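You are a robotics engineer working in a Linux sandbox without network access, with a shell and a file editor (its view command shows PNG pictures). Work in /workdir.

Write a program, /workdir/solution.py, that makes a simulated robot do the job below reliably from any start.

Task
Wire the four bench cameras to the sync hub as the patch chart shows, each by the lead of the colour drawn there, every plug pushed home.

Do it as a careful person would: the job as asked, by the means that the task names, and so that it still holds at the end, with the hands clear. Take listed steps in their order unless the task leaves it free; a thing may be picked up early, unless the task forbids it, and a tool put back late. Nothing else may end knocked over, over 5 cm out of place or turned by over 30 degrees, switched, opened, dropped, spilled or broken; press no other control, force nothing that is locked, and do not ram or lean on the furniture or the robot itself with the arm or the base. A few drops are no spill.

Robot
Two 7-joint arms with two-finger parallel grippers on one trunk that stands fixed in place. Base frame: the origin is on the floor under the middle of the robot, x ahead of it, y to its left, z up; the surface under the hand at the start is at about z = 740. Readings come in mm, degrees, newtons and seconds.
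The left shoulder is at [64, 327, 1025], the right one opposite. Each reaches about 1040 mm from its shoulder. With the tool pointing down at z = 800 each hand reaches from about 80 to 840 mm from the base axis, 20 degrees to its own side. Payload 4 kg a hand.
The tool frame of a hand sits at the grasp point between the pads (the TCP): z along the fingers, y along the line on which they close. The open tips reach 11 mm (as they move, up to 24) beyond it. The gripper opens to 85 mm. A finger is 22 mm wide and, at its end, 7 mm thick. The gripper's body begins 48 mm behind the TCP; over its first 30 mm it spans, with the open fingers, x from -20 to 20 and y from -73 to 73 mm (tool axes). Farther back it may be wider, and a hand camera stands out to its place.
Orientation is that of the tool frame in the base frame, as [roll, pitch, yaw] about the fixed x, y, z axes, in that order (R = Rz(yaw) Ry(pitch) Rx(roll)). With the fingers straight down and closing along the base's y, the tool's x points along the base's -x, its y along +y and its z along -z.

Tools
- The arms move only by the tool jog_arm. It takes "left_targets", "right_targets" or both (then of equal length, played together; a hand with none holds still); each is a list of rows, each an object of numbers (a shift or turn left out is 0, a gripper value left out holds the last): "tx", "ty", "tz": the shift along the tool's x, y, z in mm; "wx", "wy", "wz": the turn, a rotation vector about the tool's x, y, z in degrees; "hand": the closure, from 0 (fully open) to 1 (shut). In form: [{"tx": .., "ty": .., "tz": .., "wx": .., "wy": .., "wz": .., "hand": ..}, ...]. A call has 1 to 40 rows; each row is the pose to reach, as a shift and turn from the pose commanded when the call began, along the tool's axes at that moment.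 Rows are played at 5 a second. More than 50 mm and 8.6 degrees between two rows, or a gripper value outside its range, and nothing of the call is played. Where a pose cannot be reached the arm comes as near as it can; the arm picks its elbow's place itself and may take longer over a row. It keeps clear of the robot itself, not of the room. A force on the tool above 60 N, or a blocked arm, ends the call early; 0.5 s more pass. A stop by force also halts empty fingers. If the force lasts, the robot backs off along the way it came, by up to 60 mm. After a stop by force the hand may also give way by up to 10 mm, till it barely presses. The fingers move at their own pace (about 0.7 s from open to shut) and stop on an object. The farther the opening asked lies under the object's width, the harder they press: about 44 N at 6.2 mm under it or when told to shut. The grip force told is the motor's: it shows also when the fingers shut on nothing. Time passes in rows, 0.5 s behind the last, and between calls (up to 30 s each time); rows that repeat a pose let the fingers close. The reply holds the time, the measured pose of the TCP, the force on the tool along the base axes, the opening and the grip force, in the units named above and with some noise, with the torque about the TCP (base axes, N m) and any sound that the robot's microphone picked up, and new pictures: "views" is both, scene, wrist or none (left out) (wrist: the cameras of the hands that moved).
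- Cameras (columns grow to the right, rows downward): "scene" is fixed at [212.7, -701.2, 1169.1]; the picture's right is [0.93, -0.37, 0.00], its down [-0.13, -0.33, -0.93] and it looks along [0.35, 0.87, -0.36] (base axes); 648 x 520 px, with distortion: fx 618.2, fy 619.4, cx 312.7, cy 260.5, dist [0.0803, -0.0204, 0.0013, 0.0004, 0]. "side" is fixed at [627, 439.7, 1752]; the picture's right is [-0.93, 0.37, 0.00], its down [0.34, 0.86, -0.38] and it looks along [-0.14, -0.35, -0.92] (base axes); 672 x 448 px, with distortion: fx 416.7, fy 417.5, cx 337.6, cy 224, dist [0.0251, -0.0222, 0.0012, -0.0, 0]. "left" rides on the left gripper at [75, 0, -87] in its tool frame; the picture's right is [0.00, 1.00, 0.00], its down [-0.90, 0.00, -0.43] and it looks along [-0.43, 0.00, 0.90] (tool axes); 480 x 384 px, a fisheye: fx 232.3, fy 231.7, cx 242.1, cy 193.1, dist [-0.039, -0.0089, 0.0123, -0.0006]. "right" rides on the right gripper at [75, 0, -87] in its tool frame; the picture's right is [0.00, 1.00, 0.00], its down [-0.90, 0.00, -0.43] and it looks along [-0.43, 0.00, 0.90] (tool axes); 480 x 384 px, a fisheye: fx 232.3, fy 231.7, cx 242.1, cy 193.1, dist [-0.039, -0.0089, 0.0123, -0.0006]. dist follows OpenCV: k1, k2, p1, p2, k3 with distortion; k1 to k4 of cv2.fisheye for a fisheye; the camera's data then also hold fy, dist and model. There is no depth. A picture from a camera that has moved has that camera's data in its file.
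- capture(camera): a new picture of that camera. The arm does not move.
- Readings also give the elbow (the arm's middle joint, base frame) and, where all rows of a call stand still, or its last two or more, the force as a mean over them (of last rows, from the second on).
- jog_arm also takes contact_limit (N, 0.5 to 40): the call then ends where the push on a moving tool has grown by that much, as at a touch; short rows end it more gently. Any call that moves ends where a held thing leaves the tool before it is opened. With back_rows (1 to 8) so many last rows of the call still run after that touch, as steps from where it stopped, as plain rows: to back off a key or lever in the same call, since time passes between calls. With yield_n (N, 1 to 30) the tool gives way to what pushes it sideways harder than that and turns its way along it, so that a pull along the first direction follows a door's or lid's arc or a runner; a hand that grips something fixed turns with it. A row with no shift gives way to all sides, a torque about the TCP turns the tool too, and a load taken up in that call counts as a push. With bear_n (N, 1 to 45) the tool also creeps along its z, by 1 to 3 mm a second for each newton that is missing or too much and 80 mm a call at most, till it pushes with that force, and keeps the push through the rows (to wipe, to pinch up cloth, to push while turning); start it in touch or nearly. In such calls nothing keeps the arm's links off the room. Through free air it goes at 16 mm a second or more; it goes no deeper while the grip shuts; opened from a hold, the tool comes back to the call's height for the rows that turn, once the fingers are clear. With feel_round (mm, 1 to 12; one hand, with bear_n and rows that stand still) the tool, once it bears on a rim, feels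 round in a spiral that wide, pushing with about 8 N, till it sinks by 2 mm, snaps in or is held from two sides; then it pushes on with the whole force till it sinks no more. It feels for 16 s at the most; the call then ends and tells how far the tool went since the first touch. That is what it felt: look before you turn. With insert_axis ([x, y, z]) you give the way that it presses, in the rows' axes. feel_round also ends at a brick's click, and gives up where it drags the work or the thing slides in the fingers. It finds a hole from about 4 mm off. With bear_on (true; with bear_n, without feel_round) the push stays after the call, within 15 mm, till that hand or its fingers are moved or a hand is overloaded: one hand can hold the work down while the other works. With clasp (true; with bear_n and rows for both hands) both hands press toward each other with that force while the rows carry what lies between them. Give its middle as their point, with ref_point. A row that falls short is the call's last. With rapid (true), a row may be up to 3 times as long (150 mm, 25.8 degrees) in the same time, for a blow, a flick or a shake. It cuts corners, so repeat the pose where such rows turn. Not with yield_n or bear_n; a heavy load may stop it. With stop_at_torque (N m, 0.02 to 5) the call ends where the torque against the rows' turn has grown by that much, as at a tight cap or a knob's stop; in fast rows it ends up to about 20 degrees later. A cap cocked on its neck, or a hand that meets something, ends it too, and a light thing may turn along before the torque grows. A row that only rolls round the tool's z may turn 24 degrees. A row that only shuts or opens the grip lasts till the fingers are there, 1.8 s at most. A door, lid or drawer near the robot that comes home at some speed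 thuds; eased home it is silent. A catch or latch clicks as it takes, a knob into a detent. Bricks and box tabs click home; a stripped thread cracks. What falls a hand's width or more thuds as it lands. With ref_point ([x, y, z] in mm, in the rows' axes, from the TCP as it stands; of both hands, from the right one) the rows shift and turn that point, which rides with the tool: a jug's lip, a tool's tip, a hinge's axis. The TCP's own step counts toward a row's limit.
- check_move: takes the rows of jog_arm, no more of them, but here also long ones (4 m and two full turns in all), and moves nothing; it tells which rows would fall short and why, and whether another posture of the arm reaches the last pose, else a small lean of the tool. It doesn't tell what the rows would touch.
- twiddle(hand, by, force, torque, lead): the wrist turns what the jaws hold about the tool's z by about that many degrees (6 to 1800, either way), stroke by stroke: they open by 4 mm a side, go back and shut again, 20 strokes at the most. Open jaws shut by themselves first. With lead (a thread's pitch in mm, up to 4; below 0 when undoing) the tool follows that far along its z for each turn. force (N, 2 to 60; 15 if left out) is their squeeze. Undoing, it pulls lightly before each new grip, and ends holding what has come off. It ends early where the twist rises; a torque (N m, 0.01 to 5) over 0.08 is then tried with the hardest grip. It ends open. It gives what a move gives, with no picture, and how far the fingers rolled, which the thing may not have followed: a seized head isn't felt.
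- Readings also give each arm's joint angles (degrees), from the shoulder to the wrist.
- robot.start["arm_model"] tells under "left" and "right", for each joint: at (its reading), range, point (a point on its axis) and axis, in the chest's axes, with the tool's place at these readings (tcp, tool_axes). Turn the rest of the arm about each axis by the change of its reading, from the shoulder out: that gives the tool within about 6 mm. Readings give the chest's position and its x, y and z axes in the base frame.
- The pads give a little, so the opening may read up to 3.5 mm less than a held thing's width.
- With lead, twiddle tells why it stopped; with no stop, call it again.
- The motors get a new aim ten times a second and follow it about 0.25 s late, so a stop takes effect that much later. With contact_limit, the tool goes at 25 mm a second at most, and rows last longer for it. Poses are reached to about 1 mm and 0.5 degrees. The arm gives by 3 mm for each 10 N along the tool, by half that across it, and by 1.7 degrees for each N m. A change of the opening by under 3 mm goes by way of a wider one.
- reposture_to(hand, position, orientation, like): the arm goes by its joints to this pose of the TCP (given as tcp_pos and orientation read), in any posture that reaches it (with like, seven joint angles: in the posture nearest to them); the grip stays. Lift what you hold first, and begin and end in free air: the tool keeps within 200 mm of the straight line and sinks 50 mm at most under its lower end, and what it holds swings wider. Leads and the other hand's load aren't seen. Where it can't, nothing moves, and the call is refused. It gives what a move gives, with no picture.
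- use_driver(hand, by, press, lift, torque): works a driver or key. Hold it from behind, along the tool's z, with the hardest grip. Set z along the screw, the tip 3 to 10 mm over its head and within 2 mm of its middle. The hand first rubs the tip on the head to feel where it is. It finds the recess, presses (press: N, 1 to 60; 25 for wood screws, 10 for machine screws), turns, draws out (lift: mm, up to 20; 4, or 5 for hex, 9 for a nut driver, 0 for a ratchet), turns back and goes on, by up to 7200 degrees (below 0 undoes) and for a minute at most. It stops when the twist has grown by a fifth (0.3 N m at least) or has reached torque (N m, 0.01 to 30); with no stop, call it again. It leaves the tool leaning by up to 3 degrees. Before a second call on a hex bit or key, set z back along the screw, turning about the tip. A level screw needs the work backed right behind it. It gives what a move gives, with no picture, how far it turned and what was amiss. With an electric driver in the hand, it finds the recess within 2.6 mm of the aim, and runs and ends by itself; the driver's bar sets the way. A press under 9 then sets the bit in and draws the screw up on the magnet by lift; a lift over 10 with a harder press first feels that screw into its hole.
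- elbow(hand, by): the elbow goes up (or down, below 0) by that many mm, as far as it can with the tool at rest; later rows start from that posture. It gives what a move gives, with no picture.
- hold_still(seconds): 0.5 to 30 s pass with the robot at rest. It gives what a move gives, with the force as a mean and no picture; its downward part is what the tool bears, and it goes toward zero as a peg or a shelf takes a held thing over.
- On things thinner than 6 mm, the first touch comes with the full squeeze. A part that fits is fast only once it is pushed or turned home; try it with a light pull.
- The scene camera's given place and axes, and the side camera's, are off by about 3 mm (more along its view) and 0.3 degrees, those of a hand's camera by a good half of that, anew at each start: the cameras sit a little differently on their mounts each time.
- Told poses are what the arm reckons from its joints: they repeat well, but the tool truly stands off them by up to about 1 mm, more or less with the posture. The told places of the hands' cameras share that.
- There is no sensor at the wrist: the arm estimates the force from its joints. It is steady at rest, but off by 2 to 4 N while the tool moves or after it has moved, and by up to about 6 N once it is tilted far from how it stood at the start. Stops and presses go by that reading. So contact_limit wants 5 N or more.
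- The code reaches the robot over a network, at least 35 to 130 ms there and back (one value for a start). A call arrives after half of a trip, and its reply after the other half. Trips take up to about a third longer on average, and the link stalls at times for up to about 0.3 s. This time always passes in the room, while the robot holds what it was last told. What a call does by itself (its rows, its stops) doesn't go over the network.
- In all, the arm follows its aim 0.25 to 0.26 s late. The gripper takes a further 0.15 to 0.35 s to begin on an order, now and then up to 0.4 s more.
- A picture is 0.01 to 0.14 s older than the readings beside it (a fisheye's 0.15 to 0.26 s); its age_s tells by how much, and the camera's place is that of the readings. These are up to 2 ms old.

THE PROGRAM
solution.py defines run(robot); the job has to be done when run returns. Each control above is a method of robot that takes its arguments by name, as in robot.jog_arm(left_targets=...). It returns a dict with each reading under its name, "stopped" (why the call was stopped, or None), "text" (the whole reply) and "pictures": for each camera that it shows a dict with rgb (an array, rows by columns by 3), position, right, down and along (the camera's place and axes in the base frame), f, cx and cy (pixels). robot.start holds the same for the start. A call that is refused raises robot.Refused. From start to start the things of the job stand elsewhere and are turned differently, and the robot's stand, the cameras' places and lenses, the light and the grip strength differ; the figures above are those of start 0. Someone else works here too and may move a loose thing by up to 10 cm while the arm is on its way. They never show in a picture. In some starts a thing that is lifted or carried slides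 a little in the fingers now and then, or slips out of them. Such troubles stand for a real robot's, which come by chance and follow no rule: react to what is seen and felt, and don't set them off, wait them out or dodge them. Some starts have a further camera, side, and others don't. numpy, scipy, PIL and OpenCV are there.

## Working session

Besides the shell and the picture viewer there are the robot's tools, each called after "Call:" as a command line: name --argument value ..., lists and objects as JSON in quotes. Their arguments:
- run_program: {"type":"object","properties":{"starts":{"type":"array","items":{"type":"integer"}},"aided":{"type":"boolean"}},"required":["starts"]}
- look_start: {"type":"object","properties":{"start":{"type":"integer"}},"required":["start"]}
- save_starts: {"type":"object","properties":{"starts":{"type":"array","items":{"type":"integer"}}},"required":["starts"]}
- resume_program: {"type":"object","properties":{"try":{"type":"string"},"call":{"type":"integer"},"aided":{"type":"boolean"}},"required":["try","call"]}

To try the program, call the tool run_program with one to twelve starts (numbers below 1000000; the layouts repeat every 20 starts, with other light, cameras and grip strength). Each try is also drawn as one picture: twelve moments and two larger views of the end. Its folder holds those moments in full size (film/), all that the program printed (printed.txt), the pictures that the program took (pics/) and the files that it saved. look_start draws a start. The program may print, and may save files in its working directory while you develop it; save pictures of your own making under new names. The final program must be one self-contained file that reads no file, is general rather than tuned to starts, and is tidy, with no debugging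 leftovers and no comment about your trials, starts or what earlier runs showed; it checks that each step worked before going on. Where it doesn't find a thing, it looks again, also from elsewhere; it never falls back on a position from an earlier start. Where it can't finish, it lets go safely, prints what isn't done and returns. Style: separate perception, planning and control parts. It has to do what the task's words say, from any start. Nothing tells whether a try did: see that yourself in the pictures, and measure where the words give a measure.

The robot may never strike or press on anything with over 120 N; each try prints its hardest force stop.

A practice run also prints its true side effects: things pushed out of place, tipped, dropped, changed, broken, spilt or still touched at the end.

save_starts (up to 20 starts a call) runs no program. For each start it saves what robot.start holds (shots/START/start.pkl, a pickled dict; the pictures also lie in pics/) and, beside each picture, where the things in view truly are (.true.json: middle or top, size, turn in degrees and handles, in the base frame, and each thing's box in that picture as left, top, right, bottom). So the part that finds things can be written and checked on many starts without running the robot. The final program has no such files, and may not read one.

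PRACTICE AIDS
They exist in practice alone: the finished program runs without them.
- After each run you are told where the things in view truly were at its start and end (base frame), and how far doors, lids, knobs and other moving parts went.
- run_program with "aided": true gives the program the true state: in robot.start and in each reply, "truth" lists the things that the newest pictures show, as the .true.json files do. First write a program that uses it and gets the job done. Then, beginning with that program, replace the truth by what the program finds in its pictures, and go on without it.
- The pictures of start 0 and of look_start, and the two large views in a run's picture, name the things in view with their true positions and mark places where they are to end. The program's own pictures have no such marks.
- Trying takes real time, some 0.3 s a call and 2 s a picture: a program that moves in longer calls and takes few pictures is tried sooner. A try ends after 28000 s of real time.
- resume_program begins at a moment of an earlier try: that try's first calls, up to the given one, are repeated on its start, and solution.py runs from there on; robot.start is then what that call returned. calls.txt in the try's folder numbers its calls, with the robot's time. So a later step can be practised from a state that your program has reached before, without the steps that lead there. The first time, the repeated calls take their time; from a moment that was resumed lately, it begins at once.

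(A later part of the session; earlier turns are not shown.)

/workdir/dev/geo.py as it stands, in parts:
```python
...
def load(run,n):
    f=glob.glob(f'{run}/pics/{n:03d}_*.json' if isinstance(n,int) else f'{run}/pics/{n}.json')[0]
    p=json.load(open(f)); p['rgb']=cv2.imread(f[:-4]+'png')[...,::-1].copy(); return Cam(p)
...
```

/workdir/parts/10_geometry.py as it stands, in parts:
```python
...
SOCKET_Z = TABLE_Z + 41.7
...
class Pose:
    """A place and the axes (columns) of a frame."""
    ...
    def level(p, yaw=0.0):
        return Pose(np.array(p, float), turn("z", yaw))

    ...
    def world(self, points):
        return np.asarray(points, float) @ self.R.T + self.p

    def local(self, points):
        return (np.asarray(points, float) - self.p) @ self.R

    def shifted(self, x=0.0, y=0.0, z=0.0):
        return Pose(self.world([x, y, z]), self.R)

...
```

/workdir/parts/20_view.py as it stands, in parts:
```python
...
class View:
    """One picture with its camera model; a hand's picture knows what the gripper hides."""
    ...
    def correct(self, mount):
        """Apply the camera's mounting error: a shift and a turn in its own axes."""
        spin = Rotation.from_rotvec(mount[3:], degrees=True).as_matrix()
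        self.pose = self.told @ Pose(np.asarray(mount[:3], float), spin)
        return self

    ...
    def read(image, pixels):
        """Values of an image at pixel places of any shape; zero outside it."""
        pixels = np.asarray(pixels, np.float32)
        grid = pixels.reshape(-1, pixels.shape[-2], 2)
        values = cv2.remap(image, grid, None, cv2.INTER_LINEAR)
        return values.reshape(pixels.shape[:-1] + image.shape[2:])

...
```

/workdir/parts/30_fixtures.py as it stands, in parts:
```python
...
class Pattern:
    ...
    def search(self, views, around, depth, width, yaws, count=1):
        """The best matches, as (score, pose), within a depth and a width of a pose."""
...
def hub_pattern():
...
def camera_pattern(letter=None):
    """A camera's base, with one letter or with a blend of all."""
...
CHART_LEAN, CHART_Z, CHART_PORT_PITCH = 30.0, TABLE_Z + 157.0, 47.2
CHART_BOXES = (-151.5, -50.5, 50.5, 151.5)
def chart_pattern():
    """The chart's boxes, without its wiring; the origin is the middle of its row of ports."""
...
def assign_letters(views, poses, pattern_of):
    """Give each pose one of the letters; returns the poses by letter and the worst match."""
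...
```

```bash
cd /workdir; cat parts/30_fixtures.py parts/70_arm.py dev/dbg_save.py; tail -60 solution.py
```

```text
# ======================================================================================
# Perception: the hub, the cameras and the chart
# ======================================================================================


class Sketch:
    """A drawing of a flat face: u runs to the right and v up the face, from its origin."""

    STEP = 0.5

    def __init__(self, u_range, v_range, shade):
        self.u0, self.v1 = u_range[0], v_range[1]
        size = (int(np.ptp(v_range) / self.STEP), int(np.ptp(u_range) / self.STEP))
        self.image = np.full(size, shade, np.float32)

    def _patch(self, u, v, width, height):
        col = round((u - width / 2 - self.u0) / self.STEP)
        row = round((self.v1 - v - height / 2) / self.STEP)
        return self.image[max(row, 0):row + round(height / self.STEP),
                          max(col, 0):col + round(width / self.STEP)]

    def box(self, u, v, width, height, shade):
        self._patch(u, v, width, height)[:] = shade

    def glyph(self, char, u, v, height, shade):
        canvas = np.zeros((160, 160), np.uint8)
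        cv2.putText(canvas, char, (30, 125), cv2.FONT_HERSHEY_SIMPLEX, 4, 255, 18)
        x, y, w, h = cv2.boundingRect(canvas)
        patch = self._patch(u, v, height * (0.9 if char.isalpha() else w / h * 0.92), height)
        ink = cv2.resize(canvas[y:y + h, x:x + w], patch.shape[::-1], interpolation=cv2.INTER_AREA)
        patch += ink / 255.0 * (shade - patch)


class Pattern:
    """The look of a fixture, whose frame has x into its front, y to the left and z up.

    Each face is (sketch, x and z of its origin, its lean back from upright).
    """

    def __init__(self, faces, step):
        self.step = step
        rows, profile = [], []
        for sketch, (x, z), lean in faces:
            blurred = cv2.GaussianBlur(sketch.image, None, 0.5 * step / Sketch.STEP)
            stride = round(step / Sketch.STEP)
            rows.append(blurred[stride // 2::stride, stride // 2::stride])
            v = sketch.v1 - (np.arange(len(rows[-1])) + 0.5) * step
            a = np.radians(lean)
            profile.append(np.stack([x + v * np.sin(a), 0 * v, z + v * np.cos(a)], axis=1))
        self.image, self.profile = np.vstack(rows), np.vstack(profile)
        self.first_y = -faces[0][0].u0 - step / 2

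    def points(self, pose, extra=0):
        """The pattern's points at a pose, with so many more columns to each side."""
        columns = np.arange(-extra, self.image.shape[1] + extra)
        ys = self.first_y - columns * self.step
        return pose.world(self.profile[:, None] + ys[None, :, None] * np.array([0, 1.0, 0]))

    def match(self, views, pose, extra=0):
        """Correlation with the pictures for each sideways shift of the pose, left to right."""
        points = self.points(pose, extra)
        ones = np.ones_like(self.image)
        total, weight = 0.0, 0.0
        for view in views:
            shade, seen = view.sample(view.gray, points)
            seen = seen.astype(np.float32)
            shade = np.log(shade + 20) * seen
            n, sx, sxx, st, stt, sxt = (
                cv2.matchTemplate(a, b, cv2.TM_CCORR)[0].astype(float) for a, b in
                ((seen, ones), (shade, ones), (shade ** 2, ones), (seen, self.image),
                 (seen, self.image ** 2), (shade, self.image)))
            n = np.maximum(n, 1.0)
            spread = np.abs((sxx - sx * sx / n + 1e-3 * n) * (stt - st * st / n + 1e-4 * n))
            share = (n / self.image.size) ** 2
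            total = total + share * (sxt - sx * st / n) / np.sqrt(spread + 1e-9)
            weight = weight + share
        return total / np.maximum(weight, 0.7)

    def search(self, views, around, depth, width, yaws, count=1):
        """The best matches, as (score, pose), within a depth and a width of a pose."""
        extra = int(width / self.step)
        found = []
        for yaw in yaws:
            for x in np.arange(-depth, depth + 0.1, self.step):
                line = Pose.level(around.world([x, 0, 0]), around.yaw + yaw)
                scores = self.match(views, line, extra)
                peaks = np.flatnonzero(scores == ndimage.maximum_filter1d(scores, 15))
                for k in peaks[np.argsort(-scores[peaks])[:count]]:
                    found.append((scores[k], line.shifted(y=(extra - k) * self.step)))
        best = []
        for score, pose in sorted(found, key=lambda f: -f[0]):
            if len(best) < count and all(pose.gap(b)[0] > 50 for _, b in best):
                best.append((score, pose))
        return sorted((self.polish(views, pose) for _, pose in best), key=lambda f: -f[0])

    def polish(self, views, pose):
        """Climb to the nearest best match."""
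        best = self.match(views, pose)[0]
        for size in (1.0, 0.5, 0.25):
            moves = np.vstack([np.eye(3), -np.eye(3)]) * size * [self.step, self.step, 2.0]
            for _ in range(12):
                trials = [Pose.level(pose.world([x, y, 0]), pose.yaw + a) for x, y, a in moves]
                scores = [self.match(views, trial)[0] for trial in trials]
                if max(scores) <= best:
                    break
                best, pose = max(scores), trials[int(np.argmax(scores))]
        return best, pose


def port_offset(port, pitch=PORT_PITCH):
    """How far a port lies to the right of the middle of its row."""
    return (port - (PORT_COUNT + 1) / 2) * pitch


def hub_pattern():
    top, front = Sketch((-105, 105), (2, 86), 1.0), Sketch((-105, 105), (-18, 27), 0.8)
    top.box(-3, 59, 184, 32, 0.62)
    for port in range(1, PORT_COUNT + 1):
        u = port_offset(port)
        top.glyph(str(port), u, 16.5, 22, 0.15)
        front.glyph(str(port), u, 17.7, 13.5, 0.15)
        front.box(u, 0, *PORT_SIZE, 0.1)
    return Pattern([(top, (0, 28), 90), (front, (0, 0), 0)], 3.0)


def camera_pattern(letter=None):
    """A camera's base, with one letter or with a blend of all."""
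    faces = []
    for v_range, origin, lean, v, height in (((0, 36), (0, 21), 90, 16.5, 21.5),
                                             ((-40, 20), (0, 0), 0, -25, 16)):
        sketches = [Sketch((-28, 28), v_range, 0.0) for _ in letter or LETTERS]
        for sketch, char in zip(sketches, letter or LETTERS):
            sketch.glyph(char, 0, v, height, 1.0)
        sketch.image = np.mean([s.image for s in sketches], axis=0)
        faces.append((sketch, origin, lean))
    front = faces[1][0]
    front.box(0, 0, *FRAME_OUTER, 1.0)
    front.box(0, 0, *FRAME_INNER, 0.1)
    return Pattern(faces, 1.0 if letter else 2.0)


CHART_LEAN, CHART_Z, CHART_PORT_PITCH = 30.0, TABLE_Z + 157.0, 47.2
CHART_BOXES = (-151.5, -50.5, 50.5, 151.5)


def chart_pattern():
    """The chart's boxes, without its wiring; the origin is the middle of its row of ports."""
    sheet = Sketch((-204, 204), (-68, 196), 1.0)
    sheet.box(0, -22.5, 302, 69, 0.72)
    for port in range(1, PORT_COUNT + 1):
        u = port_offset(port, CHART_PORT_PITCH)
        sheet.box(u, -1, 21, 14, 0.25)
        sheet.glyph(str(port), u, -23, 25, 0.1)
    for u in CHART_BOXES:
        sheet.box(u, 150.5, 84, 65, 0.1)
        sheet.box(u, 159, 30, 34, 0.55)
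        sheet.box(u, 130, 70, 10, 0.45)
    return Pattern([(sheet, (0, 0), CHART_LEAN)], 4.0)


def chart_letter_pattern(letter):
    box = Sketch((-30, 30), (139, 181), 0.0)
    box.glyph(letter, 0, 159, 36, 1.0)
    return Pattern([(box, (0, 0), CHART_LEAN)], 2.0)


def assign_letters(views, poses, pattern_of):
    """Give each pose one of the letters; returns the poses by letter and the worst match."""
    patterns = [pattern_of(letter) for letter in LETTERS]
    scores = np.array([[max(pattern.match(views, pose.shifted(x=x), 2).max() for x in (-1.5, 0, 1.5))
                        for pattern in patterns] for pose in poses])
    rows, cols = linear_sum_assignment(-scores)
    return {LETTERS[c]: poses[r] for r, c in zip(rows, cols)}, scores[rows, cols].min()


# ======================================================================================
# Control: one arm
# ======================================================================================


class Arm:
    """Moves one hand by poses in the base frame and takes its pictures."""

    def __init__(self, robot, side):
        self.robot, self.side, self.sign = robot, side, SIDES[side]
        self.reply = robot.start
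        self.aim = self.pose
        self.mount = np.zeros(6)

    def _reading(self, name):
        return self.reply[f"{self.side}_{name}"]

    @property
    def pose(self):
        return Pose(np.array(self._reading("tcp_pos"), float),
                    turn("xyz", self._reading("orientation")))

    @property
    def force(self):
        return np.array(self._reading("contact_force"), float)

    @property
    def joints(self):
        return np.array(self._reading("joint angles"), float)

    @property
    def opening(self):
        return float(self._reading("width"))

    def _rows(self, path, step, spin):
        rows, start = [], self.aim
        for goal in path:
            distance, angle = start.gap(goal)
            count = int(max(1, np.ceil(distance / step), np.ceil(angle / spin)))
            for k in range(1, count + 1):
                row = self.aim.inverse() @ start.toward(goal, k / count)
                values = [*row.p, *Rotation.from_matrix(row.R).as_rotvec(degrees=True)]
                rows.append(dict(zip(("tx", "ty", "tz", "wx", "wy", "wz"), map(float, values))))
            start = goal
        return rows

    def move(self, *path, step=40.0, spin=8.0, opening=None, rest=0, **options):
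        """Go through the poses; returns whether the call ran to its end."""
        rows = self._rows(path, step, spin)
        rows += [dict(rows[-1]) for _ in range(rest)]
        if opening is not None:
            for row in rows:
                row["hand"] = closure(opening)
        self.reply = self.robot.jog_arm(**{f"{self.side}_targets": rows}, **options)
        self.aim = path[-1]
        distance, angle = self.pose.gap(self.aim)
        if self.reply["stopped"] or distance > 3 or angle > 1.5:
            self.aim = self.pose
        return not self.reply["stopped"]

    def look(self):
        picture = self.robot.capture(camera=self.side)["pictures"][self.side]
        return View(picture, self.pose, self.opening).correct(self.mount)


def closure(opening):
    return float(np.interp(opening, [0, 15, 26, 43, 60, 85], [1, 0.82, 0.7, 0.5, 0.3, 0]))


import pickle as _pk
_look=Arm.look; _n=[0]
def _look2(self):
    r=self.robot.capture(camera=self.side); pic=r["pictures"][self.side]
    v=View(pic,self.pose,self.opening).correct(self.mount)
    _n[0]+=1; v.n=_n[0]
    _pk.dump(dict(pic={k:x for k,x in pic.items()},tool=(self.pose.p,self.pose.R),opening=self.opening,mount=self.mount,side=self.side,truth=r.get('truth'),t=self.reply['t']),open(f'v{_n[0]:03d}.pkl','wb'))
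    return v
Arm.look=_look2
        for goal in path:
            distance, angle = start.gap(goal)
            count = int(max(1, np.ceil(distance / step), np.ceil(angle / spin)))
            for k in range(1, count + 1):
                row = self.aim.inverse() @ start.toward(goal, k / count)
                values = [*row.p, *Rotation.from_matrix(row.R).as_rotvec(degrees=True)]
                rows.append(dict(zip(("tx", "ty", "tz", "wx", "wy", "wz"), map(float, values))))
            start = goal
        return rows

    def move(self, *path, step=40.0, spin=8.0, opening=None, rest=0, **options):
        """Go through the poses; returns whether the call ran to its end."""
        rows = self._rows(path, step, spin)
        rows += [dict(rows[-1]) for _ in range(rest)]
        if opening is not None:
            for row in rows:
                row["hand"] = closure(opening)
        self.reply = self.robot.jog_arm(**{f"{self.side}_targets": rows}, **options)
        self.aim = path[-1]
        distance, angle = self.pose.gap(self.aim)
        if self.reply["stopped"] or distance > 3 or angle > 1.5:
            self.aim = self.pose
        return not self.reply["stopped"]

    def look(self):
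        picture = self.robot.capture(camera=self.side)["pictures"][self.side]
        return View(picture, self.pose, self.opening).correct(self.mount)


def closure(opening):
    return float(np.interp(opening, [0, 15, 26, 43, 60, 85], [1, 0.82, 0.7, 0.5, 0.3, 0]))


import pickle as _pk
_look=Arm.look; _n=[0]
def _look2(self):
    r=self.robot.capture(camera=self.side); pic=r["pictures"][self.side]
    v=View(pic,self.pose,self.opening).correct(self.mount)
    _n[0]+=1; v.n=_n[0]
    _pk.dump(dict(pic={k:x for k,x in pic.items()},tool=(self.pose.p,self.pose.R),opening=self.opening,mount=self.mount,side=self.side,truth=r.get('truth'),t=self.reply['t']),open(f'v{_n[0]:03d}.pkl','wb'))
    return v
Arm.look=_look2
def run(robot):
    arms=[Arm(robot,s) for s in SIDES]
    for A in arms:
        if A.joints[6]<0 or A.joints[1]<0:
            A.reply=robot.reposture_to(hand=A.side,position=list(map(float,A.pose.p)),orientation=[180,0,180],like=[-10,20,-40,90,15,75,150]); A.aim=A.pose
            print(A.reply['t'],A.joints,A.reply['stopped'])
    arms.sort(key=lambda A:abs(A.pose.p[1]))
    views=[]
    for A in arms:
        A.move(tool_for_camera([350,170*A.sign,1080],0,28),rest=2); views.append(A.look()); print(A.joints,A.reply[A.side+'_elbow'])
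    import time;t=time.process_time()
    s,hub=hub_pattern().search(views,Pose.level([640,0,SOCKET_Z]),190,330,(-12,-6,0,6,12))[0]
    print('hub',s,hub.p,hub.yaw,time.process_time()-t)
    arms.sort(key=lambda A:-A.sign*hub.p[1])
    for A in arms:
        A.move(tool_for_camera(hub.world([-190,230*A.sign,190]),hub.yaw,20),rest=2); A.look(); print(A.joints,A.reply[A.side+'_elbow'])
        A.move(tool_for_camera(hub.world([-190,200*A.sign,300]),hub.yaw,0),rest=2); A.look(); print(A.joints,A.reply[A.side+'_elbow'])
        A.move(tool_for_camera(hub.world([-140,150*A.sign,320]),hub.yaw-10*A.sign,55),rest=2); A.look(); print(A.joints,A.reply[A.side+'_elbow'])
```

```bash
cd /workdir; cat dev/ba0.py dev/kin0.py dev/geo.py dev/m.py
```

```text
import sys;sys.path.insert(0,'dev')
from geo import *
from scipy.optimize import least_squares
from scipy import ndimage as ndi
import copy
R='runs/003_start0'
def frame(p):
    a=np.radians(p[3]); return np.array(p[:3]),np.array([np.sin(a),-np.cos(a),0]),np.array([0,0,1.])
def rect(cu,w,h,pol,n=4):
    out=[]
    for s in (-1,1):
        for t in np.linspace(-1,1,n):
            out.append([cu+s*w/2,t*(h/2-2),s*pol,0]); out.append([cu+t*(w/2-2),s*h/2,0,s*pol])
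    return out
def model(kind,d):
    if kind=='H': return np.array(sum([rect((i-2.5)*d[0],d[1],d[2],1,3) for i in range(6)],[]))
    return np.array(rect(0,d[3],d[4],-1,6)+rect(0,d[5],d[6],1,5))
def adj(c,he):
    c=copy.copy(c); c.pos=c.pos+he[:3]@c.R; c.R=Rot.from_rotvec(he[3:6],degrees=True).as_matrix()@c.R; return c
def proj(c,kind,p,d):
    o,eu,ev=frame(p); m=model(kind,d)
    P=o+m[:,:1]*eu+m[:,1:2]*ev
    uv=c.project(P); t=unit(c.project(P+.1*(-m[:,3:4]*eu+m[:,2:3]*ev))-uv); n=np.c_[t[:,1],-t[:,0]]
    nn=c.project(P+.1*(m[:,2:3]*eu+m[:,3:4]*ev))-uv; n*=np.sign((n*nn).sum(1))[:,None]
    return uv,n
def measure(c,kind,p,d,rng):
    uv,n=proj(c,kind,p,d); g=c.gray
    s=np.arange(-rng-1,rng+1.01,.25)
    Q=uv[:,None]+s[None,:,None]*n[:,None]
    I=ndi.map_coordinates(g,[Q[...,1],Q[...,0]],order=3,prefilter=False)
    G=ndi.gaussian_filter1d(I,2,axis=1,order=1)[:,4:-4]; s=s[4:-4]
    k=G.argmax(1); ok=(k>0)&(k<len(s)-1); k=np.clip(k,1,len(s)-2); i=np.arange(len(k))
    a,b,e=G[i,k-1],G[i,k],G[i,k+1]
    off=s[k]+.25*.5*(a-e)/(a-2*b+e-1e-9)
    ok&=b>0.35*np.percentile(b,70)
    ok&=c.free[np.clip(uv[:,1].astype(int),0,383),np.clip(uv[:,0].astype(int),0,479)]
    return uv+off[:,None]*n,ok
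def run(side,views,poses):
    cams={n:load(R,n) for v in views.values() for n in v}
    mx=np.max([c.rgb.mean(2) for c in cams.values()],0); sd=np.percentile([c.rgb.mean(2) for c in cams.values()],90,axis=0)
    free=ndi.binary_erosion(ndi.binary_opening(np.std([c.rgb.mean(2) for c in cams.values()],axis=0)>9,iterations=2),iterations=5)
    for c in cams.values(): c.gray=ndi.spline_filter(c.rgb.astype(float).mean(2)); c.free=free
    ks=list(views); d=np.array([33.6,12.8,9.2,25.5,22.5,18.5,15.5]); x=np.r_[np.zeros(6),d,np.concatenate([poses[k] for k in ks])]
    for it,rng in enumerate((6,4,3,2,2,2)):
        M={(k,n):measure(adj(cams[n],x[:6]),k,x[13+4*j:17+4*j],x[6:13],rng) for j,k in enumerate(ks) for n in views[k]}
        def res(x,split=False):
            o={}
            for j,k in enumerate(ks):
                for n in views[k]:
                    uv,nn=proj(adj(cams[n],x[:6]),k,x[13+4*j:17+4*j],x[6:13]); m,ok=M[k,n]
                    o[k,n]=(((uv-m)*nn).sum(1)[ok],nn[ok])
            if split: return o
            return np.r_[np.concatenate([v[0] for v in o.values()]),x[:3]*.1,x[3:6]*.5,(x[6:13]-d)*(20 if it<3 else .01)]
        x=least_squares(res,x,loss='soft_l1',f_scale=.3).x
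    print(side,'he',x[:6].round(2),'dims',x[6:13].round(2),'\n poses',x[13:].round(2))
    for k,(r,nn) in res(x,True).items():
        sh=np.linalg.lstsq(nn,r,rcond=None)[0]; print(k,len(r),r.std().round(2),sh.round(2),(r-nn@sh).std().round(2))
run('right',{'H':[11,14,16,18,20,23,25,27,30],'C':[32,34,37,39,41,44,46,49,51]},{'H':[657,76,782,0.5],'C':[659,-112,781.5,0]})
cs=[load(R,n) for n in (82,85,87,89)]
ims=[np.clip(c.sample(plane_grid([668,385,780],[0,-1,0],[0,0,-1],(-40,40),(-30,50),.25))*1.5,0,255).astype(np.uint8) for c in cs]
cv2.imwrite('view/a.png',np.hstack(ims)[...,::-1])
import sys;sys.path.insert(0,'dev')
from geo import *
from ctl0 import toolR
import pickle
class Kin:
    def __init__(s,start,side):
        m=start['arm_model'][side]; A=np.array(start['chest axes']); o=np.array(start['chest position'])
        s.q0=np.array(m['at']); s.lim=np.array(m['range']); s.pt=np.array(m['point'])@A+o; s.ax=unit(np.array(m['axis'])@A)
        s.tcp=np.array(m['tcp'])@A+o; s.R0=(np.array(m['tool_axes'])@A).T
    def fk(s,q):
        R=np.eye(3);t=np.zeros(3);P=[];A=[]
        Rs=Rot.from_rotvec(s.ax*np.radians(q-s.q0)[:,None]).as_matrix()
        for i in range(7):
            P.append(R@s.pt[i]+t);A.append(R@s.ax[i])
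            t=t+R@(s.pt[i]-Rs[i]@s.pt[i]);R=R@Rs[i]
        return R@s.tcp+t,R@s.R0,np.array(P),np.array(A)
    def ik(s,p,Rt,q,pref=None):
        q=np.array(q,float)
        for it in range(60):
            x,R,P,A=s.fk(q); e=np.r_[p-x,300*Rot.from_matrix(Rt@R.T).as_rotvec()]
            J=np.vstack([np.cross(A,x-P).T,300*A.T])
            Ji=J.T@np.linalg.inv(J@J.T+100*np.eye(6))
            dq=np.degrees(Ji@e)
            if pref is not None and it<40: dq+=(np.eye(7)-Ji@J)@(pref-q)*.3
            dq*=min(1,15/np.abs(dq).max()); q=np.clip(q+dq,s.lim[:,0]+3,s.lim[:,1]-3)
        return q,np.linalg.norm(e)
if __name__=='__main__':
    st=pickle.load(open('shots/5/start.pkl','rb'));K=Kin(st,'left')
    pref=np.array([0,30,-20,90,15,50,150.])
    for tilt in (5,15,25):
        print('tilt',tilt)
        for x in range(250,800,75):
            row=[]
            for y in range(550,-450,-100):
                q,e=K.ik(np.array([x,y,790.]),toolR(0,tilt),pref,pref)
                row.append(f"{q[3]:4.0f}/{q[5]:3.0f}/{q[6]:4.0f}" if e<1 else '     --      ')
            print(x,' '.join(row))
    for yaw in (-90,-60,-30,0,30,60,90):
        q,e=K.ik(np.array([500,200,790.]),toolR(yaw,15),pref,pref);print(yaw,q.round(),e.round(1))
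    K=Kin(st,'right')
    for yaw in (-90,-60,-30,0,30,60,90):
        q,e=K.ik(np.array([500,-200,790.]),toolR(yaw,15),pref,pref);print(yaw,q.round(),e.round(1))
import numpy as np, cv2
from scipy.spatial.transform import Rotation as Rot
def unit(v):
    v=np.asarray(v,float); return v/np.linalg.norm(v,axis=-1,keepdims=True)
class Cam:
    def __init__(s,p):
        s.rgb=p.get('rgb'); s.pos=np.array(p['position'],float)
        R=np.array([p['right'],p['down'],p['along']],float)
        u,_,vt=np.linalg.svd(R); s.R=u@vt
        s.fx=p['f']; s.fy=p.get('fy',p['f']); s.cx=p['cx']; s.cy=p['cy']
        s.d=np.array(p.get('dist',[0]*5),float); s.fish=p.get('model')=='fisheye'
    def project(s,P):
        q=(np.asarray(P,float)-s.pos)@s.R.T
        x,y,z=q[...,0],q[...,1],q[...,2]
        if s.fish:
            r=np.hypot(x,y)+1e-12; t=np.arctan2(r,z); t2=t*t; k=s.d
            td=t*(1+t2*(k[0]+t2*(k[1]+t2*(k[2]+t2*k[3]))))
            a,b=x/r*td,y/r*td
        else:
            x=x/z;y=y/z;r2=x*x+y*y;k1,k2,p1,p2,k3=s.d
            g=1+r2*(k1+r2*(k2+r2*k3))
            a=x*g+2*p1*x*y+p2*(r2+2*x*x); b=y*g+p1*(r2+2*y*y)+2*p2*x*y
        return np.stack([a*s.fx+s.cx,b*s.fy+s.cy],-1)
    def rays(s,uv):
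        uv=np.asarray(uv,float); a=(uv[...,0]-s.cx)/s.fx; b=(uv[...,1]-s.cy)/s.fy
        if s.fish:
            td=np.hypot(a,b)+1e-12; t=td.copy(); k=s.d
            for _ in range(8):
                t2=t*t; t=td/(1+t2*(k[0]+t2*(k[1]+t2*(k[2]+t2*k[3]))))
            q=np.stack([a/td*np.sin(t),b/td*np.sin(t),np.cos(t)],-1)
        else:
            x,y=a.copy(),b.copy();k1,k2,p1,p2,k3=s.d
            for _ in range(8):
                r2=x*x+y*y; g=1+r2*(k1+r2*(k2+r2*k3))
                x,y=(a-2*p1*x*y-p2*(r2+2*x*x))/g,(b-p1*(r2+2*y*y)-2*p2*x*y)/g
            q=unit(np.stack([x,y,np.ones_like(x)],-1))
        return q@s.R
    def onz(s,uv,z):
        d=s.rays(uv); return s.pos+d*((z-s.pos[2])/d[...,2])[...,None]
    def sample(s,P,interp=cv2.INTER_CUBIC):
        uv=s.project(P).astype(np.float32)
        return cv2.remap(s.rgb,uv[...,0],uv[...,1],interp)
def tri(cams,uvs):
    A=np.zeros((3,3));b=np.zeros(3)
    for c,uv in zip(cams,uvs):
        d=c.rays(np.array(uv,float));M=np.eye(3)-np.outer(d,d);A+=M;b+=M@c.pos
    return np.linalg.solve(A,b)
import json,glob
def load(run,n):
    f=glob.glob(f'{run}/pics/{n:03d}_*.json' if isinstance(n,int) else f'{run}/pics/{n}.json')[0]
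    p=json.load(open(f)); p['rgb']=cv2.imread(f[:-4]+'png')[...,::-1].copy(); return Cam(p)
def un(u,v,col=0,row=0,sc=1.35):
    u=(u-648*col+.5)/sc-.5; v=(v-518*row+.5)/sc-.5
    return np.array([479-u,383-v])
def plane_grid(o,eu,ev,ur,vr,res):
    u=np.arange(ur[0],ur[1],res);v=np.arange(vr[0],vr[1],res)
    return np.asarray(o,float)+u[None,:,None]*np.asarray(eu)+v[:,None,None]*np.asarray(ev)
import sys,cv2,numpy as np,os
# usage: m.py out cols scale rot files...
out,cols,sc,rot=sys.argv[1],int(sys.argv[2]),float(sys.argv[3]),int(sys.argv[4]);fs=sys.argv[5:]
ims=[]
for f in fs:
    im=cv2.imread(f)
    if rot and ('left' in f or 'right' in f): im=im[::-1,::-1]
    im=cv2.resize(im,None,fx=sc,fy=sc,interpolation=cv2.INTER_CUBIC if sc>1 else cv2.INTER_AREA)
    if ims: im=cv2.resize(im,ims[0].shape[1::-1])
    cv2.putText(im,os.path.basename(f)[:-4],(4,14),0,0.5,(0,255,255),1)
    ims.append(im)
while len(ims)%cols: ims.append(ims[0]*0)
cv2.imwrite(out,np.vstack([np.hstack(ims[i:i+cols]) for i in range(0,len(ims),cols)]))
```

```bash
cd /workdir; ls runs/006_start0 runs/006_start0/pics; python3 dev/m.py view/a.png 4 1 1 runs/006_start0/pics/00[1-8]_*.png; python3 dev/m.py view/b.png 3 1 0 shots/{0,1,2,3,4,5}/pics/*scene.png
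```

```text
runs/006_start0:
calls.txt
film
film.png
pics
printed.txt
solution.py
v001.pkl
v002.pkl
v003.pkl
v004.pkl
v005.pkl
v006.pkl
v007.pkl
v008.pkl

runs/006_start0/pics:
000_left.json
000_left.png
000_right.json
000_right.png
000_scene.json
000_scene.png
000_side.json
000_side.png
004_right.json
004_right.png
006_left.json
006_left.png
009_left.json
009_left.png
011_left.json
011_left.png
013_left.json
013_left.png
016_right.json
016_right.png
018_right.json
018_right.png
020_right.json
020_right.png
```

```bash
cd /workdir; python3 dev/m.py view/a.png 4 1 1 runs/006_start0/pics/0{04,06,09,11,13,16,18,20}_*.png
```

```text
(no output)
```

View /workdir/view/a.png

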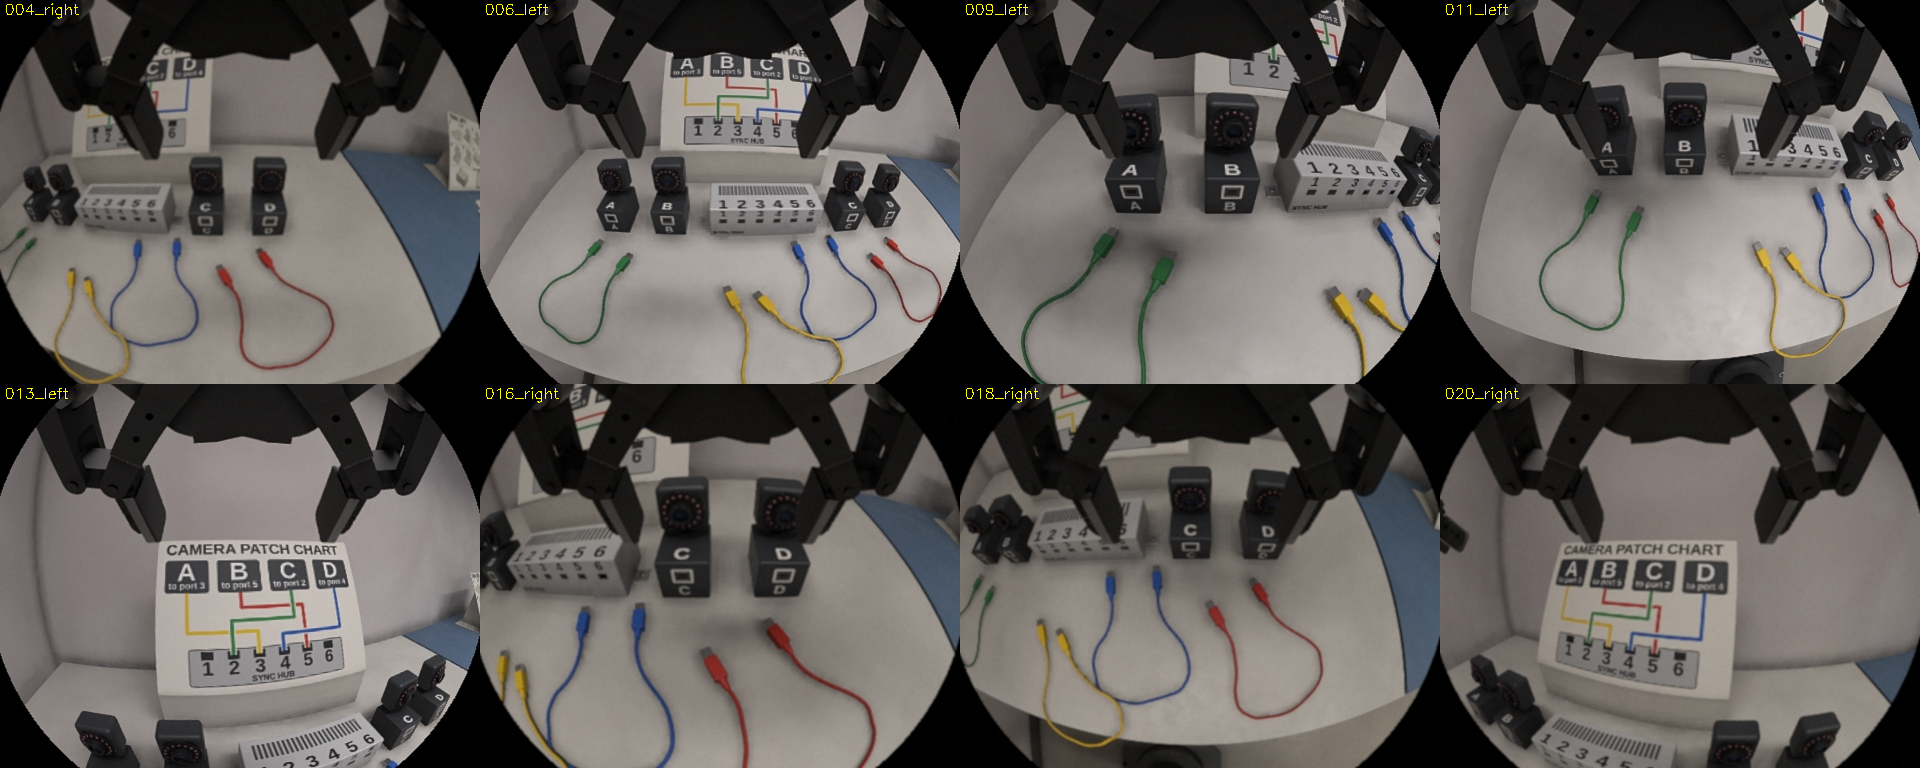

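View /workdir/view/b.png

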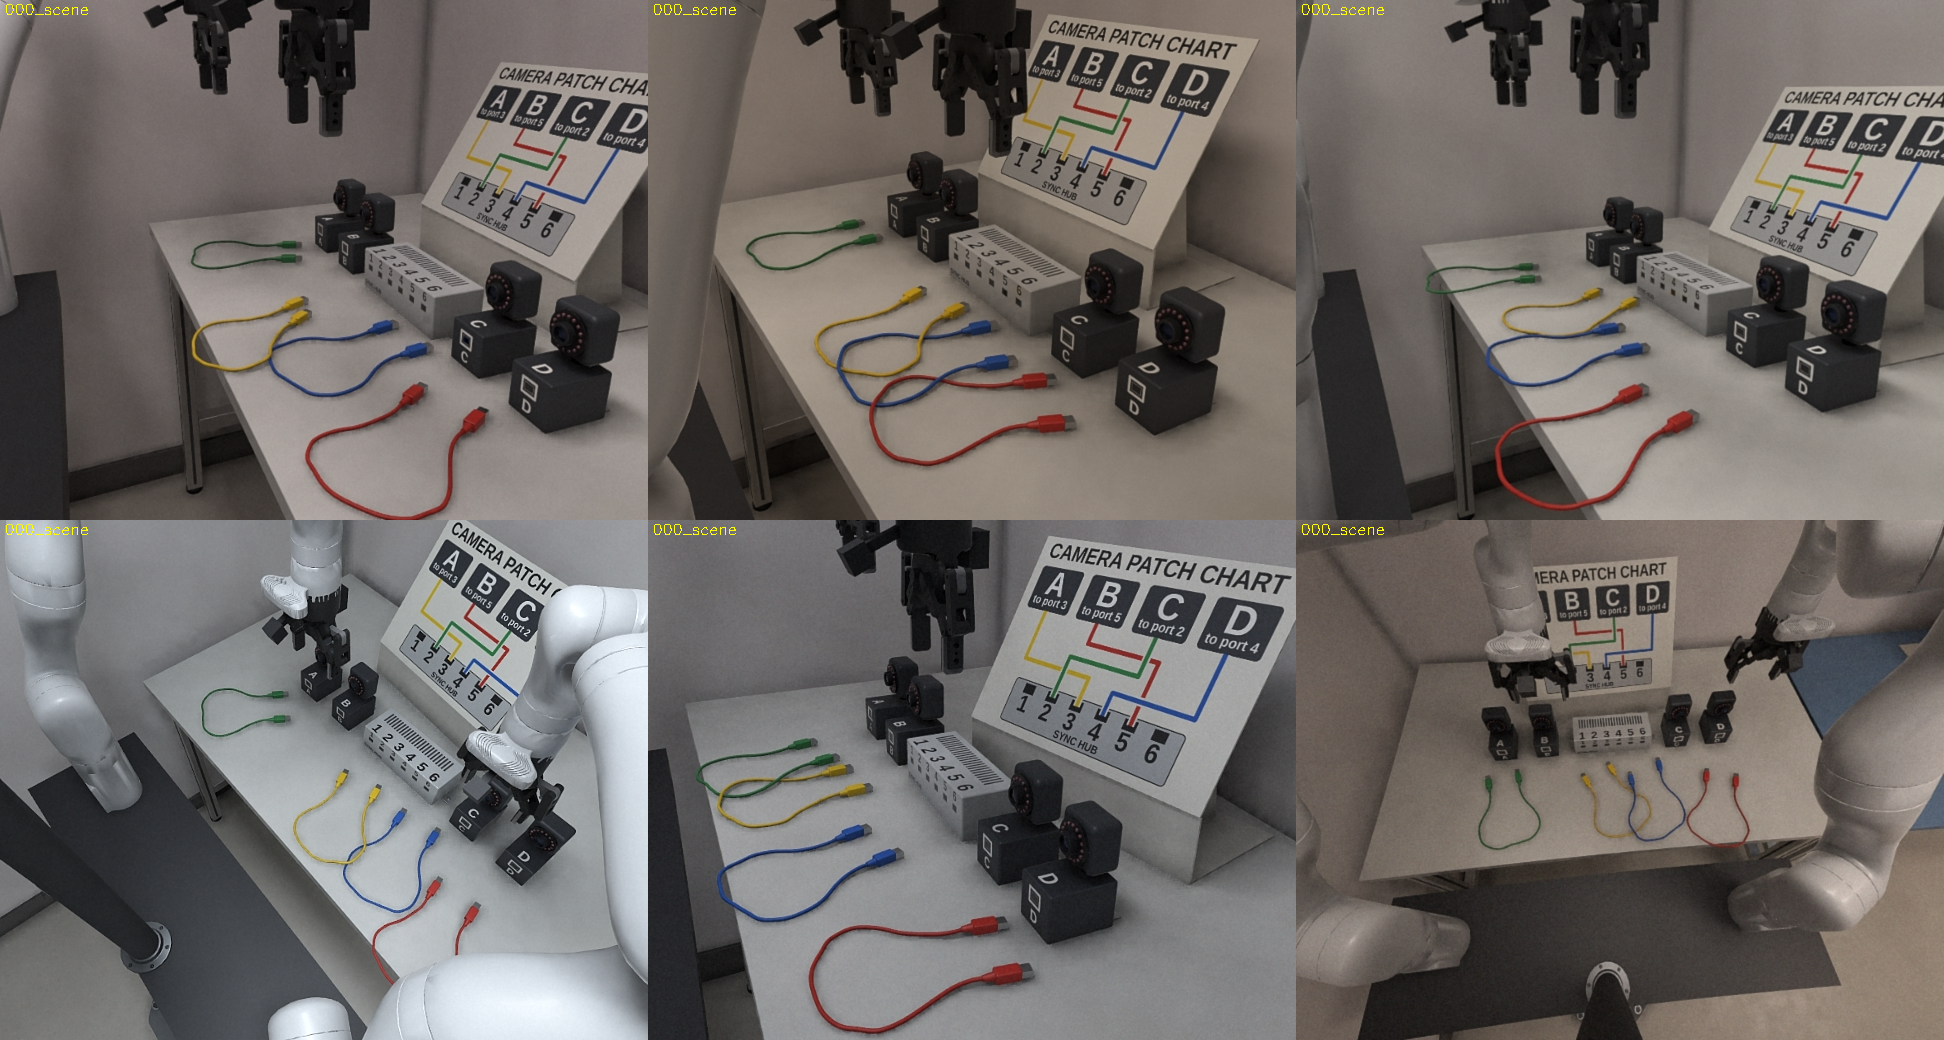

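```bash
cd /workdir; cat > dev/lib.py <<'EOF'
import sys,glob,pickle,time,json,os
src=''.join(open(f).read() for f in sorted(glob.glob('/workdir/parts/*.py')))
open('/tmp/sol_mod.py','w').write(src)
sys.path.insert(0,'/tmp')
from sol_mod import *
np.set_printoptions(precision=2,suppress=True,linewidth=170)
def lv(run,n,corr=True):
    d=pickle.load(open(f'/workdir/runs/{run}/v{n:03d}.pkl','rb'))
    v=View(d['pic'],Pose(*d['tool']),d['opening'])
    if corr: v.correct(d['mount'])
    v.side=d['side'];v.truth=d.get('truth');v.opening=d['opening'];v.t=d['t'];v.n=n
    return v
def allv(run): return [lv(run,int(os.path.basename(f)[1:4])) for f in sorted(glob.glob(f'/workdir/runs/{run}/v[0-9]*.pkl'))]
def save(name,ims,cols=4,sc=1):
    ims=[cv2.resize(np.ascontiguousarray(i),None,fx=sc,fy=sc,interpolation=cv2.INTER_CUBIC) if sc!=1 else i for i in ims]
    ims=[np.repeat(i[...,None],3,2) if i.ndim==2 else i for i in ims]
    h=max(i.shape[0] for i in ims);w=max(i.shape[1] for i in ims)
    ims=[np.pad(np.clip(i,0,255).astype(np.uint8),((0,h-i.shape[0]),(0,w-i.shape[1]),(0,0))) for i in ims]
    while len(ims)%cols: ims.append(ims[0]*0)
    cv2.imwrite(f'/workdir/view/{name}.png',np.vstack([np.hstack(ims[i:i+cols]) for i in range(0,len(ims),cols)])[...,::-1])
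EOF
cat > dev/t1.py <<'EOF'
from lib import *
for s in range(10):
    V=allv(f'006_start{s}')
    t=time.time()
    sc,hub=hub_pattern().search(V[:2],Pose.level([640,0,SOCKET_Z]),190,330,(-12,-6,0,6,12))[0]
    print(s,'hub',round(sc,2),hub.p,round(hub.yaw,1),round(time.time()-t,1));t=time.time()
    near=[V[2],V[5]]
    f=camera_pattern().search(near,hub,30,420,(-8,0,8),count=6)
    print('  cams',[(round(float(a),2),*hub.local(p.p)[:2].round().tolist(),round(p.yaw)) for a,p in f],round(time.time()-t,1));t=time.time()
    L,w=assign_letters(near,[p for _,p in f[:4]],camera_pattern)
    print('  ',{k:round(hub.local(p.p)[1]) for k,p in L.items()},round(w,2),round(time.time()-t,1));t=time.time()
    ch=[V[4],V[7]]
    a,c=chart_pattern().search(ch,Pose.level(hub.world([240,0,CHART_Z-SOCKET_Z]),hub.yaw),120,200,np.arange(-24,25,6))[0]
    L,w=assign_letters(ch,[c.shifted(y=-u) for u in CHART_BOXES],chart_letter_pattern)
    print('  chart',round(a,2),hub.local(c.p),round(c.yaw,1),{k:round(-c.local(p.p)[1]) for k,p in L.items()},round(w,2),round(time.time()-t,1))
V=allv('006_start0')
save('a',[(v.rgb*(1.5*v.clear[...,None])+(1-v.clear[...,None])*(v.rgb*2.0+[60,0,0]))[::-1,::-1] for v in V[:4]],2,1.5)
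EOF
cd dev; python3 t1.py
```

```text
0 hub 0.85 [657.75  77.25 781.7 ] -0.0 2.0
  cams [(0.87, 2.0, -309.0, 1), (0.82, 2.0, -190.0, 0), (0.78, 2.0, 310.0, 0), (0.76, 2.0, 190.0, 2), (0.29, -28.0, 249.0, 12), (0.27, 45.0, 234.0, -8)] 1.0
   {'D': -309, 'C': -190, 'A': 310, 'B': 190} 0.72 0.2
  chart 0.85 [216.07  26.   115.3 ] -2.0 {'A': -152, 'B': -51, 'C': 50, 'D': 152} 0.89 5.1
1 hub 0.85 [559.5   77.25 781.7 ] -0.0 2.0
  cams [(0.9, -0.0, -310.0, 1), (0.84, 1.0, 190.0, 0), (0.8, 2.0, 310.0, 0), (0.8, 0.0, -190.0, 0), (0.29, -20.0, 254.0, 2), (0.28, -45.0, -239.0, -10)] 1.1
   {'D': -310, 'B': 190, 'A': 310, 'C': -190} 0.75 0.2
  chart 0.85 [207.92  77.58 115.3 ] 4.0 {'A': -152, 'B': -50, 'C': 50, 'D': 152} 0.91 5.4
2 hub 0.69 [606.  -22.5 781.7] -0.5 2.0
  cams [(0.87, 1.0, -307.0, 2), (0.81, 1.0, 313.0, 0), (0.61, 2.0, 192.0, 0), (0.53, 7.0, -189.0, 0), (0.29, -18.0, 256.0, -2), (0.26, -20.0, -244.0, -7)] 1.0
   {'D': -307, 'A': 313, 'B': 192, 'C': -189} 0.43 0.2
  chart 0.8 [197.19 -75.65 115.3 ] -3.5 {'A': -151, 'B': -50, 'C': 50, 'D': 151} 0.73 5.4
3 hub 0.81 [558.75 -21.   781.7 ] -0.0 2.1
  cams [(0.89, 2.0, -312.0, 0), (0.81, 3.0, 312.0, 0), (0.76, 2.0, -190.0, 0), (0.6, 2.0, 190.0, 5), (0.29, -16.0, 254.0, 4), (0.28, 46.0, -236.0, 9)] 1.1
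   {'D': -312, 'A': 312, 'C': -190, 'B': 190} 0.56 0.2
  chart 0.84 [209.64  53.7  115.3 ] -5.5 {'A': -152, 'B': -51, 'C': 51, 'D': 152} 0.84 5.3
4 hub 0.77 [509.25  79.5  781.7 ] -0.0 2.0
  cams [(0.87, 3.0, -310.0, 2), (0.79, 1.0, 190.0, 0), (0.78, 2.0, 310.0, 0), (0.77, 0.0, -190.0, 0), (0.29, -20.0, 252.0, 9), (0.28, -35.0, -249.0, -1)] 1.1
   {'D': -310, 'B': 190, 'A': 310, 'C': -190} 0.72 0.3
  chart 0.84 [195.96 -98.04 115.3 ] 15.0 {'A': -151, 'B': -50, 'C': 50, 'D': 151} 0.81 5.4
5 hub 0.8 [508.5 -72.  781.7] -0.0 2.0
  cams [(0.89, 0.0, -310.0, 0), (0.82, 1.0, 190.0, 0), (0.81, 0.0, 310.0, 0), (0.74, 1.0, -190.0, 0), (0.29, -41.0, 248.0, 13), (0.26, -33.0, -246.0, 0)] 0.9
   {'D': -310, 'B': 190, 'A': 310, 'C': -190} 0.69 0.2
  chart 0.86 [178.14  24.11 115.3 ] 3.0 {'A': -151, 'B': -50, 'C': 50, 'D': 151} 0.9 5.0
6 hub 0.63 [558.  -21.  781.7] -0.5 1.9
  cams [(0.87, 1.0, -310.0, 2), (0.81, 2.0, 311.0, 1), (0.69, 1.0, 191.0, 0), (0.51, 6.0, -190.0, 0), (0.29, -18.0, 253.0, 6), (0.26, -18.0, -248.0, 0)] 0.9
   {'D': -310, 'A': 311, 'B': 191, 'C': -190} 0.41 0.2
  chart 0.82 [160.   96.  115.3] -0.5 {'A': -151, 'B': -50, 'C': 50, 'D': 151} 0.8 5.4
7 hub 0.62 [559.5  -24.75 781.7 ] -0.0 2.1
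  cams [(0.88, 2.0, -304.0, 0), (0.81, 3.0, 312.0, 2), (0.64, 2.0, 190.0, 3), (0.49, 2.0, -184.0, -2), (0.29, -29.0, 250.0, 10), (0.28, 43.0, 235.0, -3)] 1.1
   {'D': -304, 'A': 312, 'B': 190, 'C': -184} 0.48 0.3
  chart 0.76 [158.  -71.  115.3] -0.0 {'A': -152, 'B': -50, 'C': 50, 'D': 152} 0.47 5.5
8 hub 0.83 [607.5 -24.  781.7] -0.0 2.1
  cams [(0.89, 0.0, -309.0, 0), (0.8, 1.0, 312.0, 0), (0.78, 1.0, -190.0, 0), (0.75, 1.0, 192.0, 0), (0.29, -14.0, 256.0, 2), (0.27, 47.0, -235.0, 10)] 1.4
   {'D': -309, 'A': 312, 'C': -190, 'B': 192} 0.7 0.3
  chart 0.85 [207.06 -57.6  115.3 ] 5.0 {'A': -152, 'B': -51, 'C': 51, 'D': 152} 0.89 5.8
9 hub 0.68 [705.75  27.   781.7 ] -0.5 2.1
  cams [(0.89, 2.0, -306.0, 2), (0.83, 0.0, 313.0, 2), (0.8, 1.0, 190.0, 0), (0.51, 2.0, -188.0, -2), (0.32, -36.0, 244.0, 32), (0.25, 24.0, -137.0, 8)] 1.4
   {'D': -306, 'A': 313, 'B': 190, 'C': -188} 0.49 0.3
  chart 0.81 [170.03 -50.04 115.3 ] -2.0 {'A': -152, 'B': -50, 'C': 51, 'D': 152} 0.78 5.5
```

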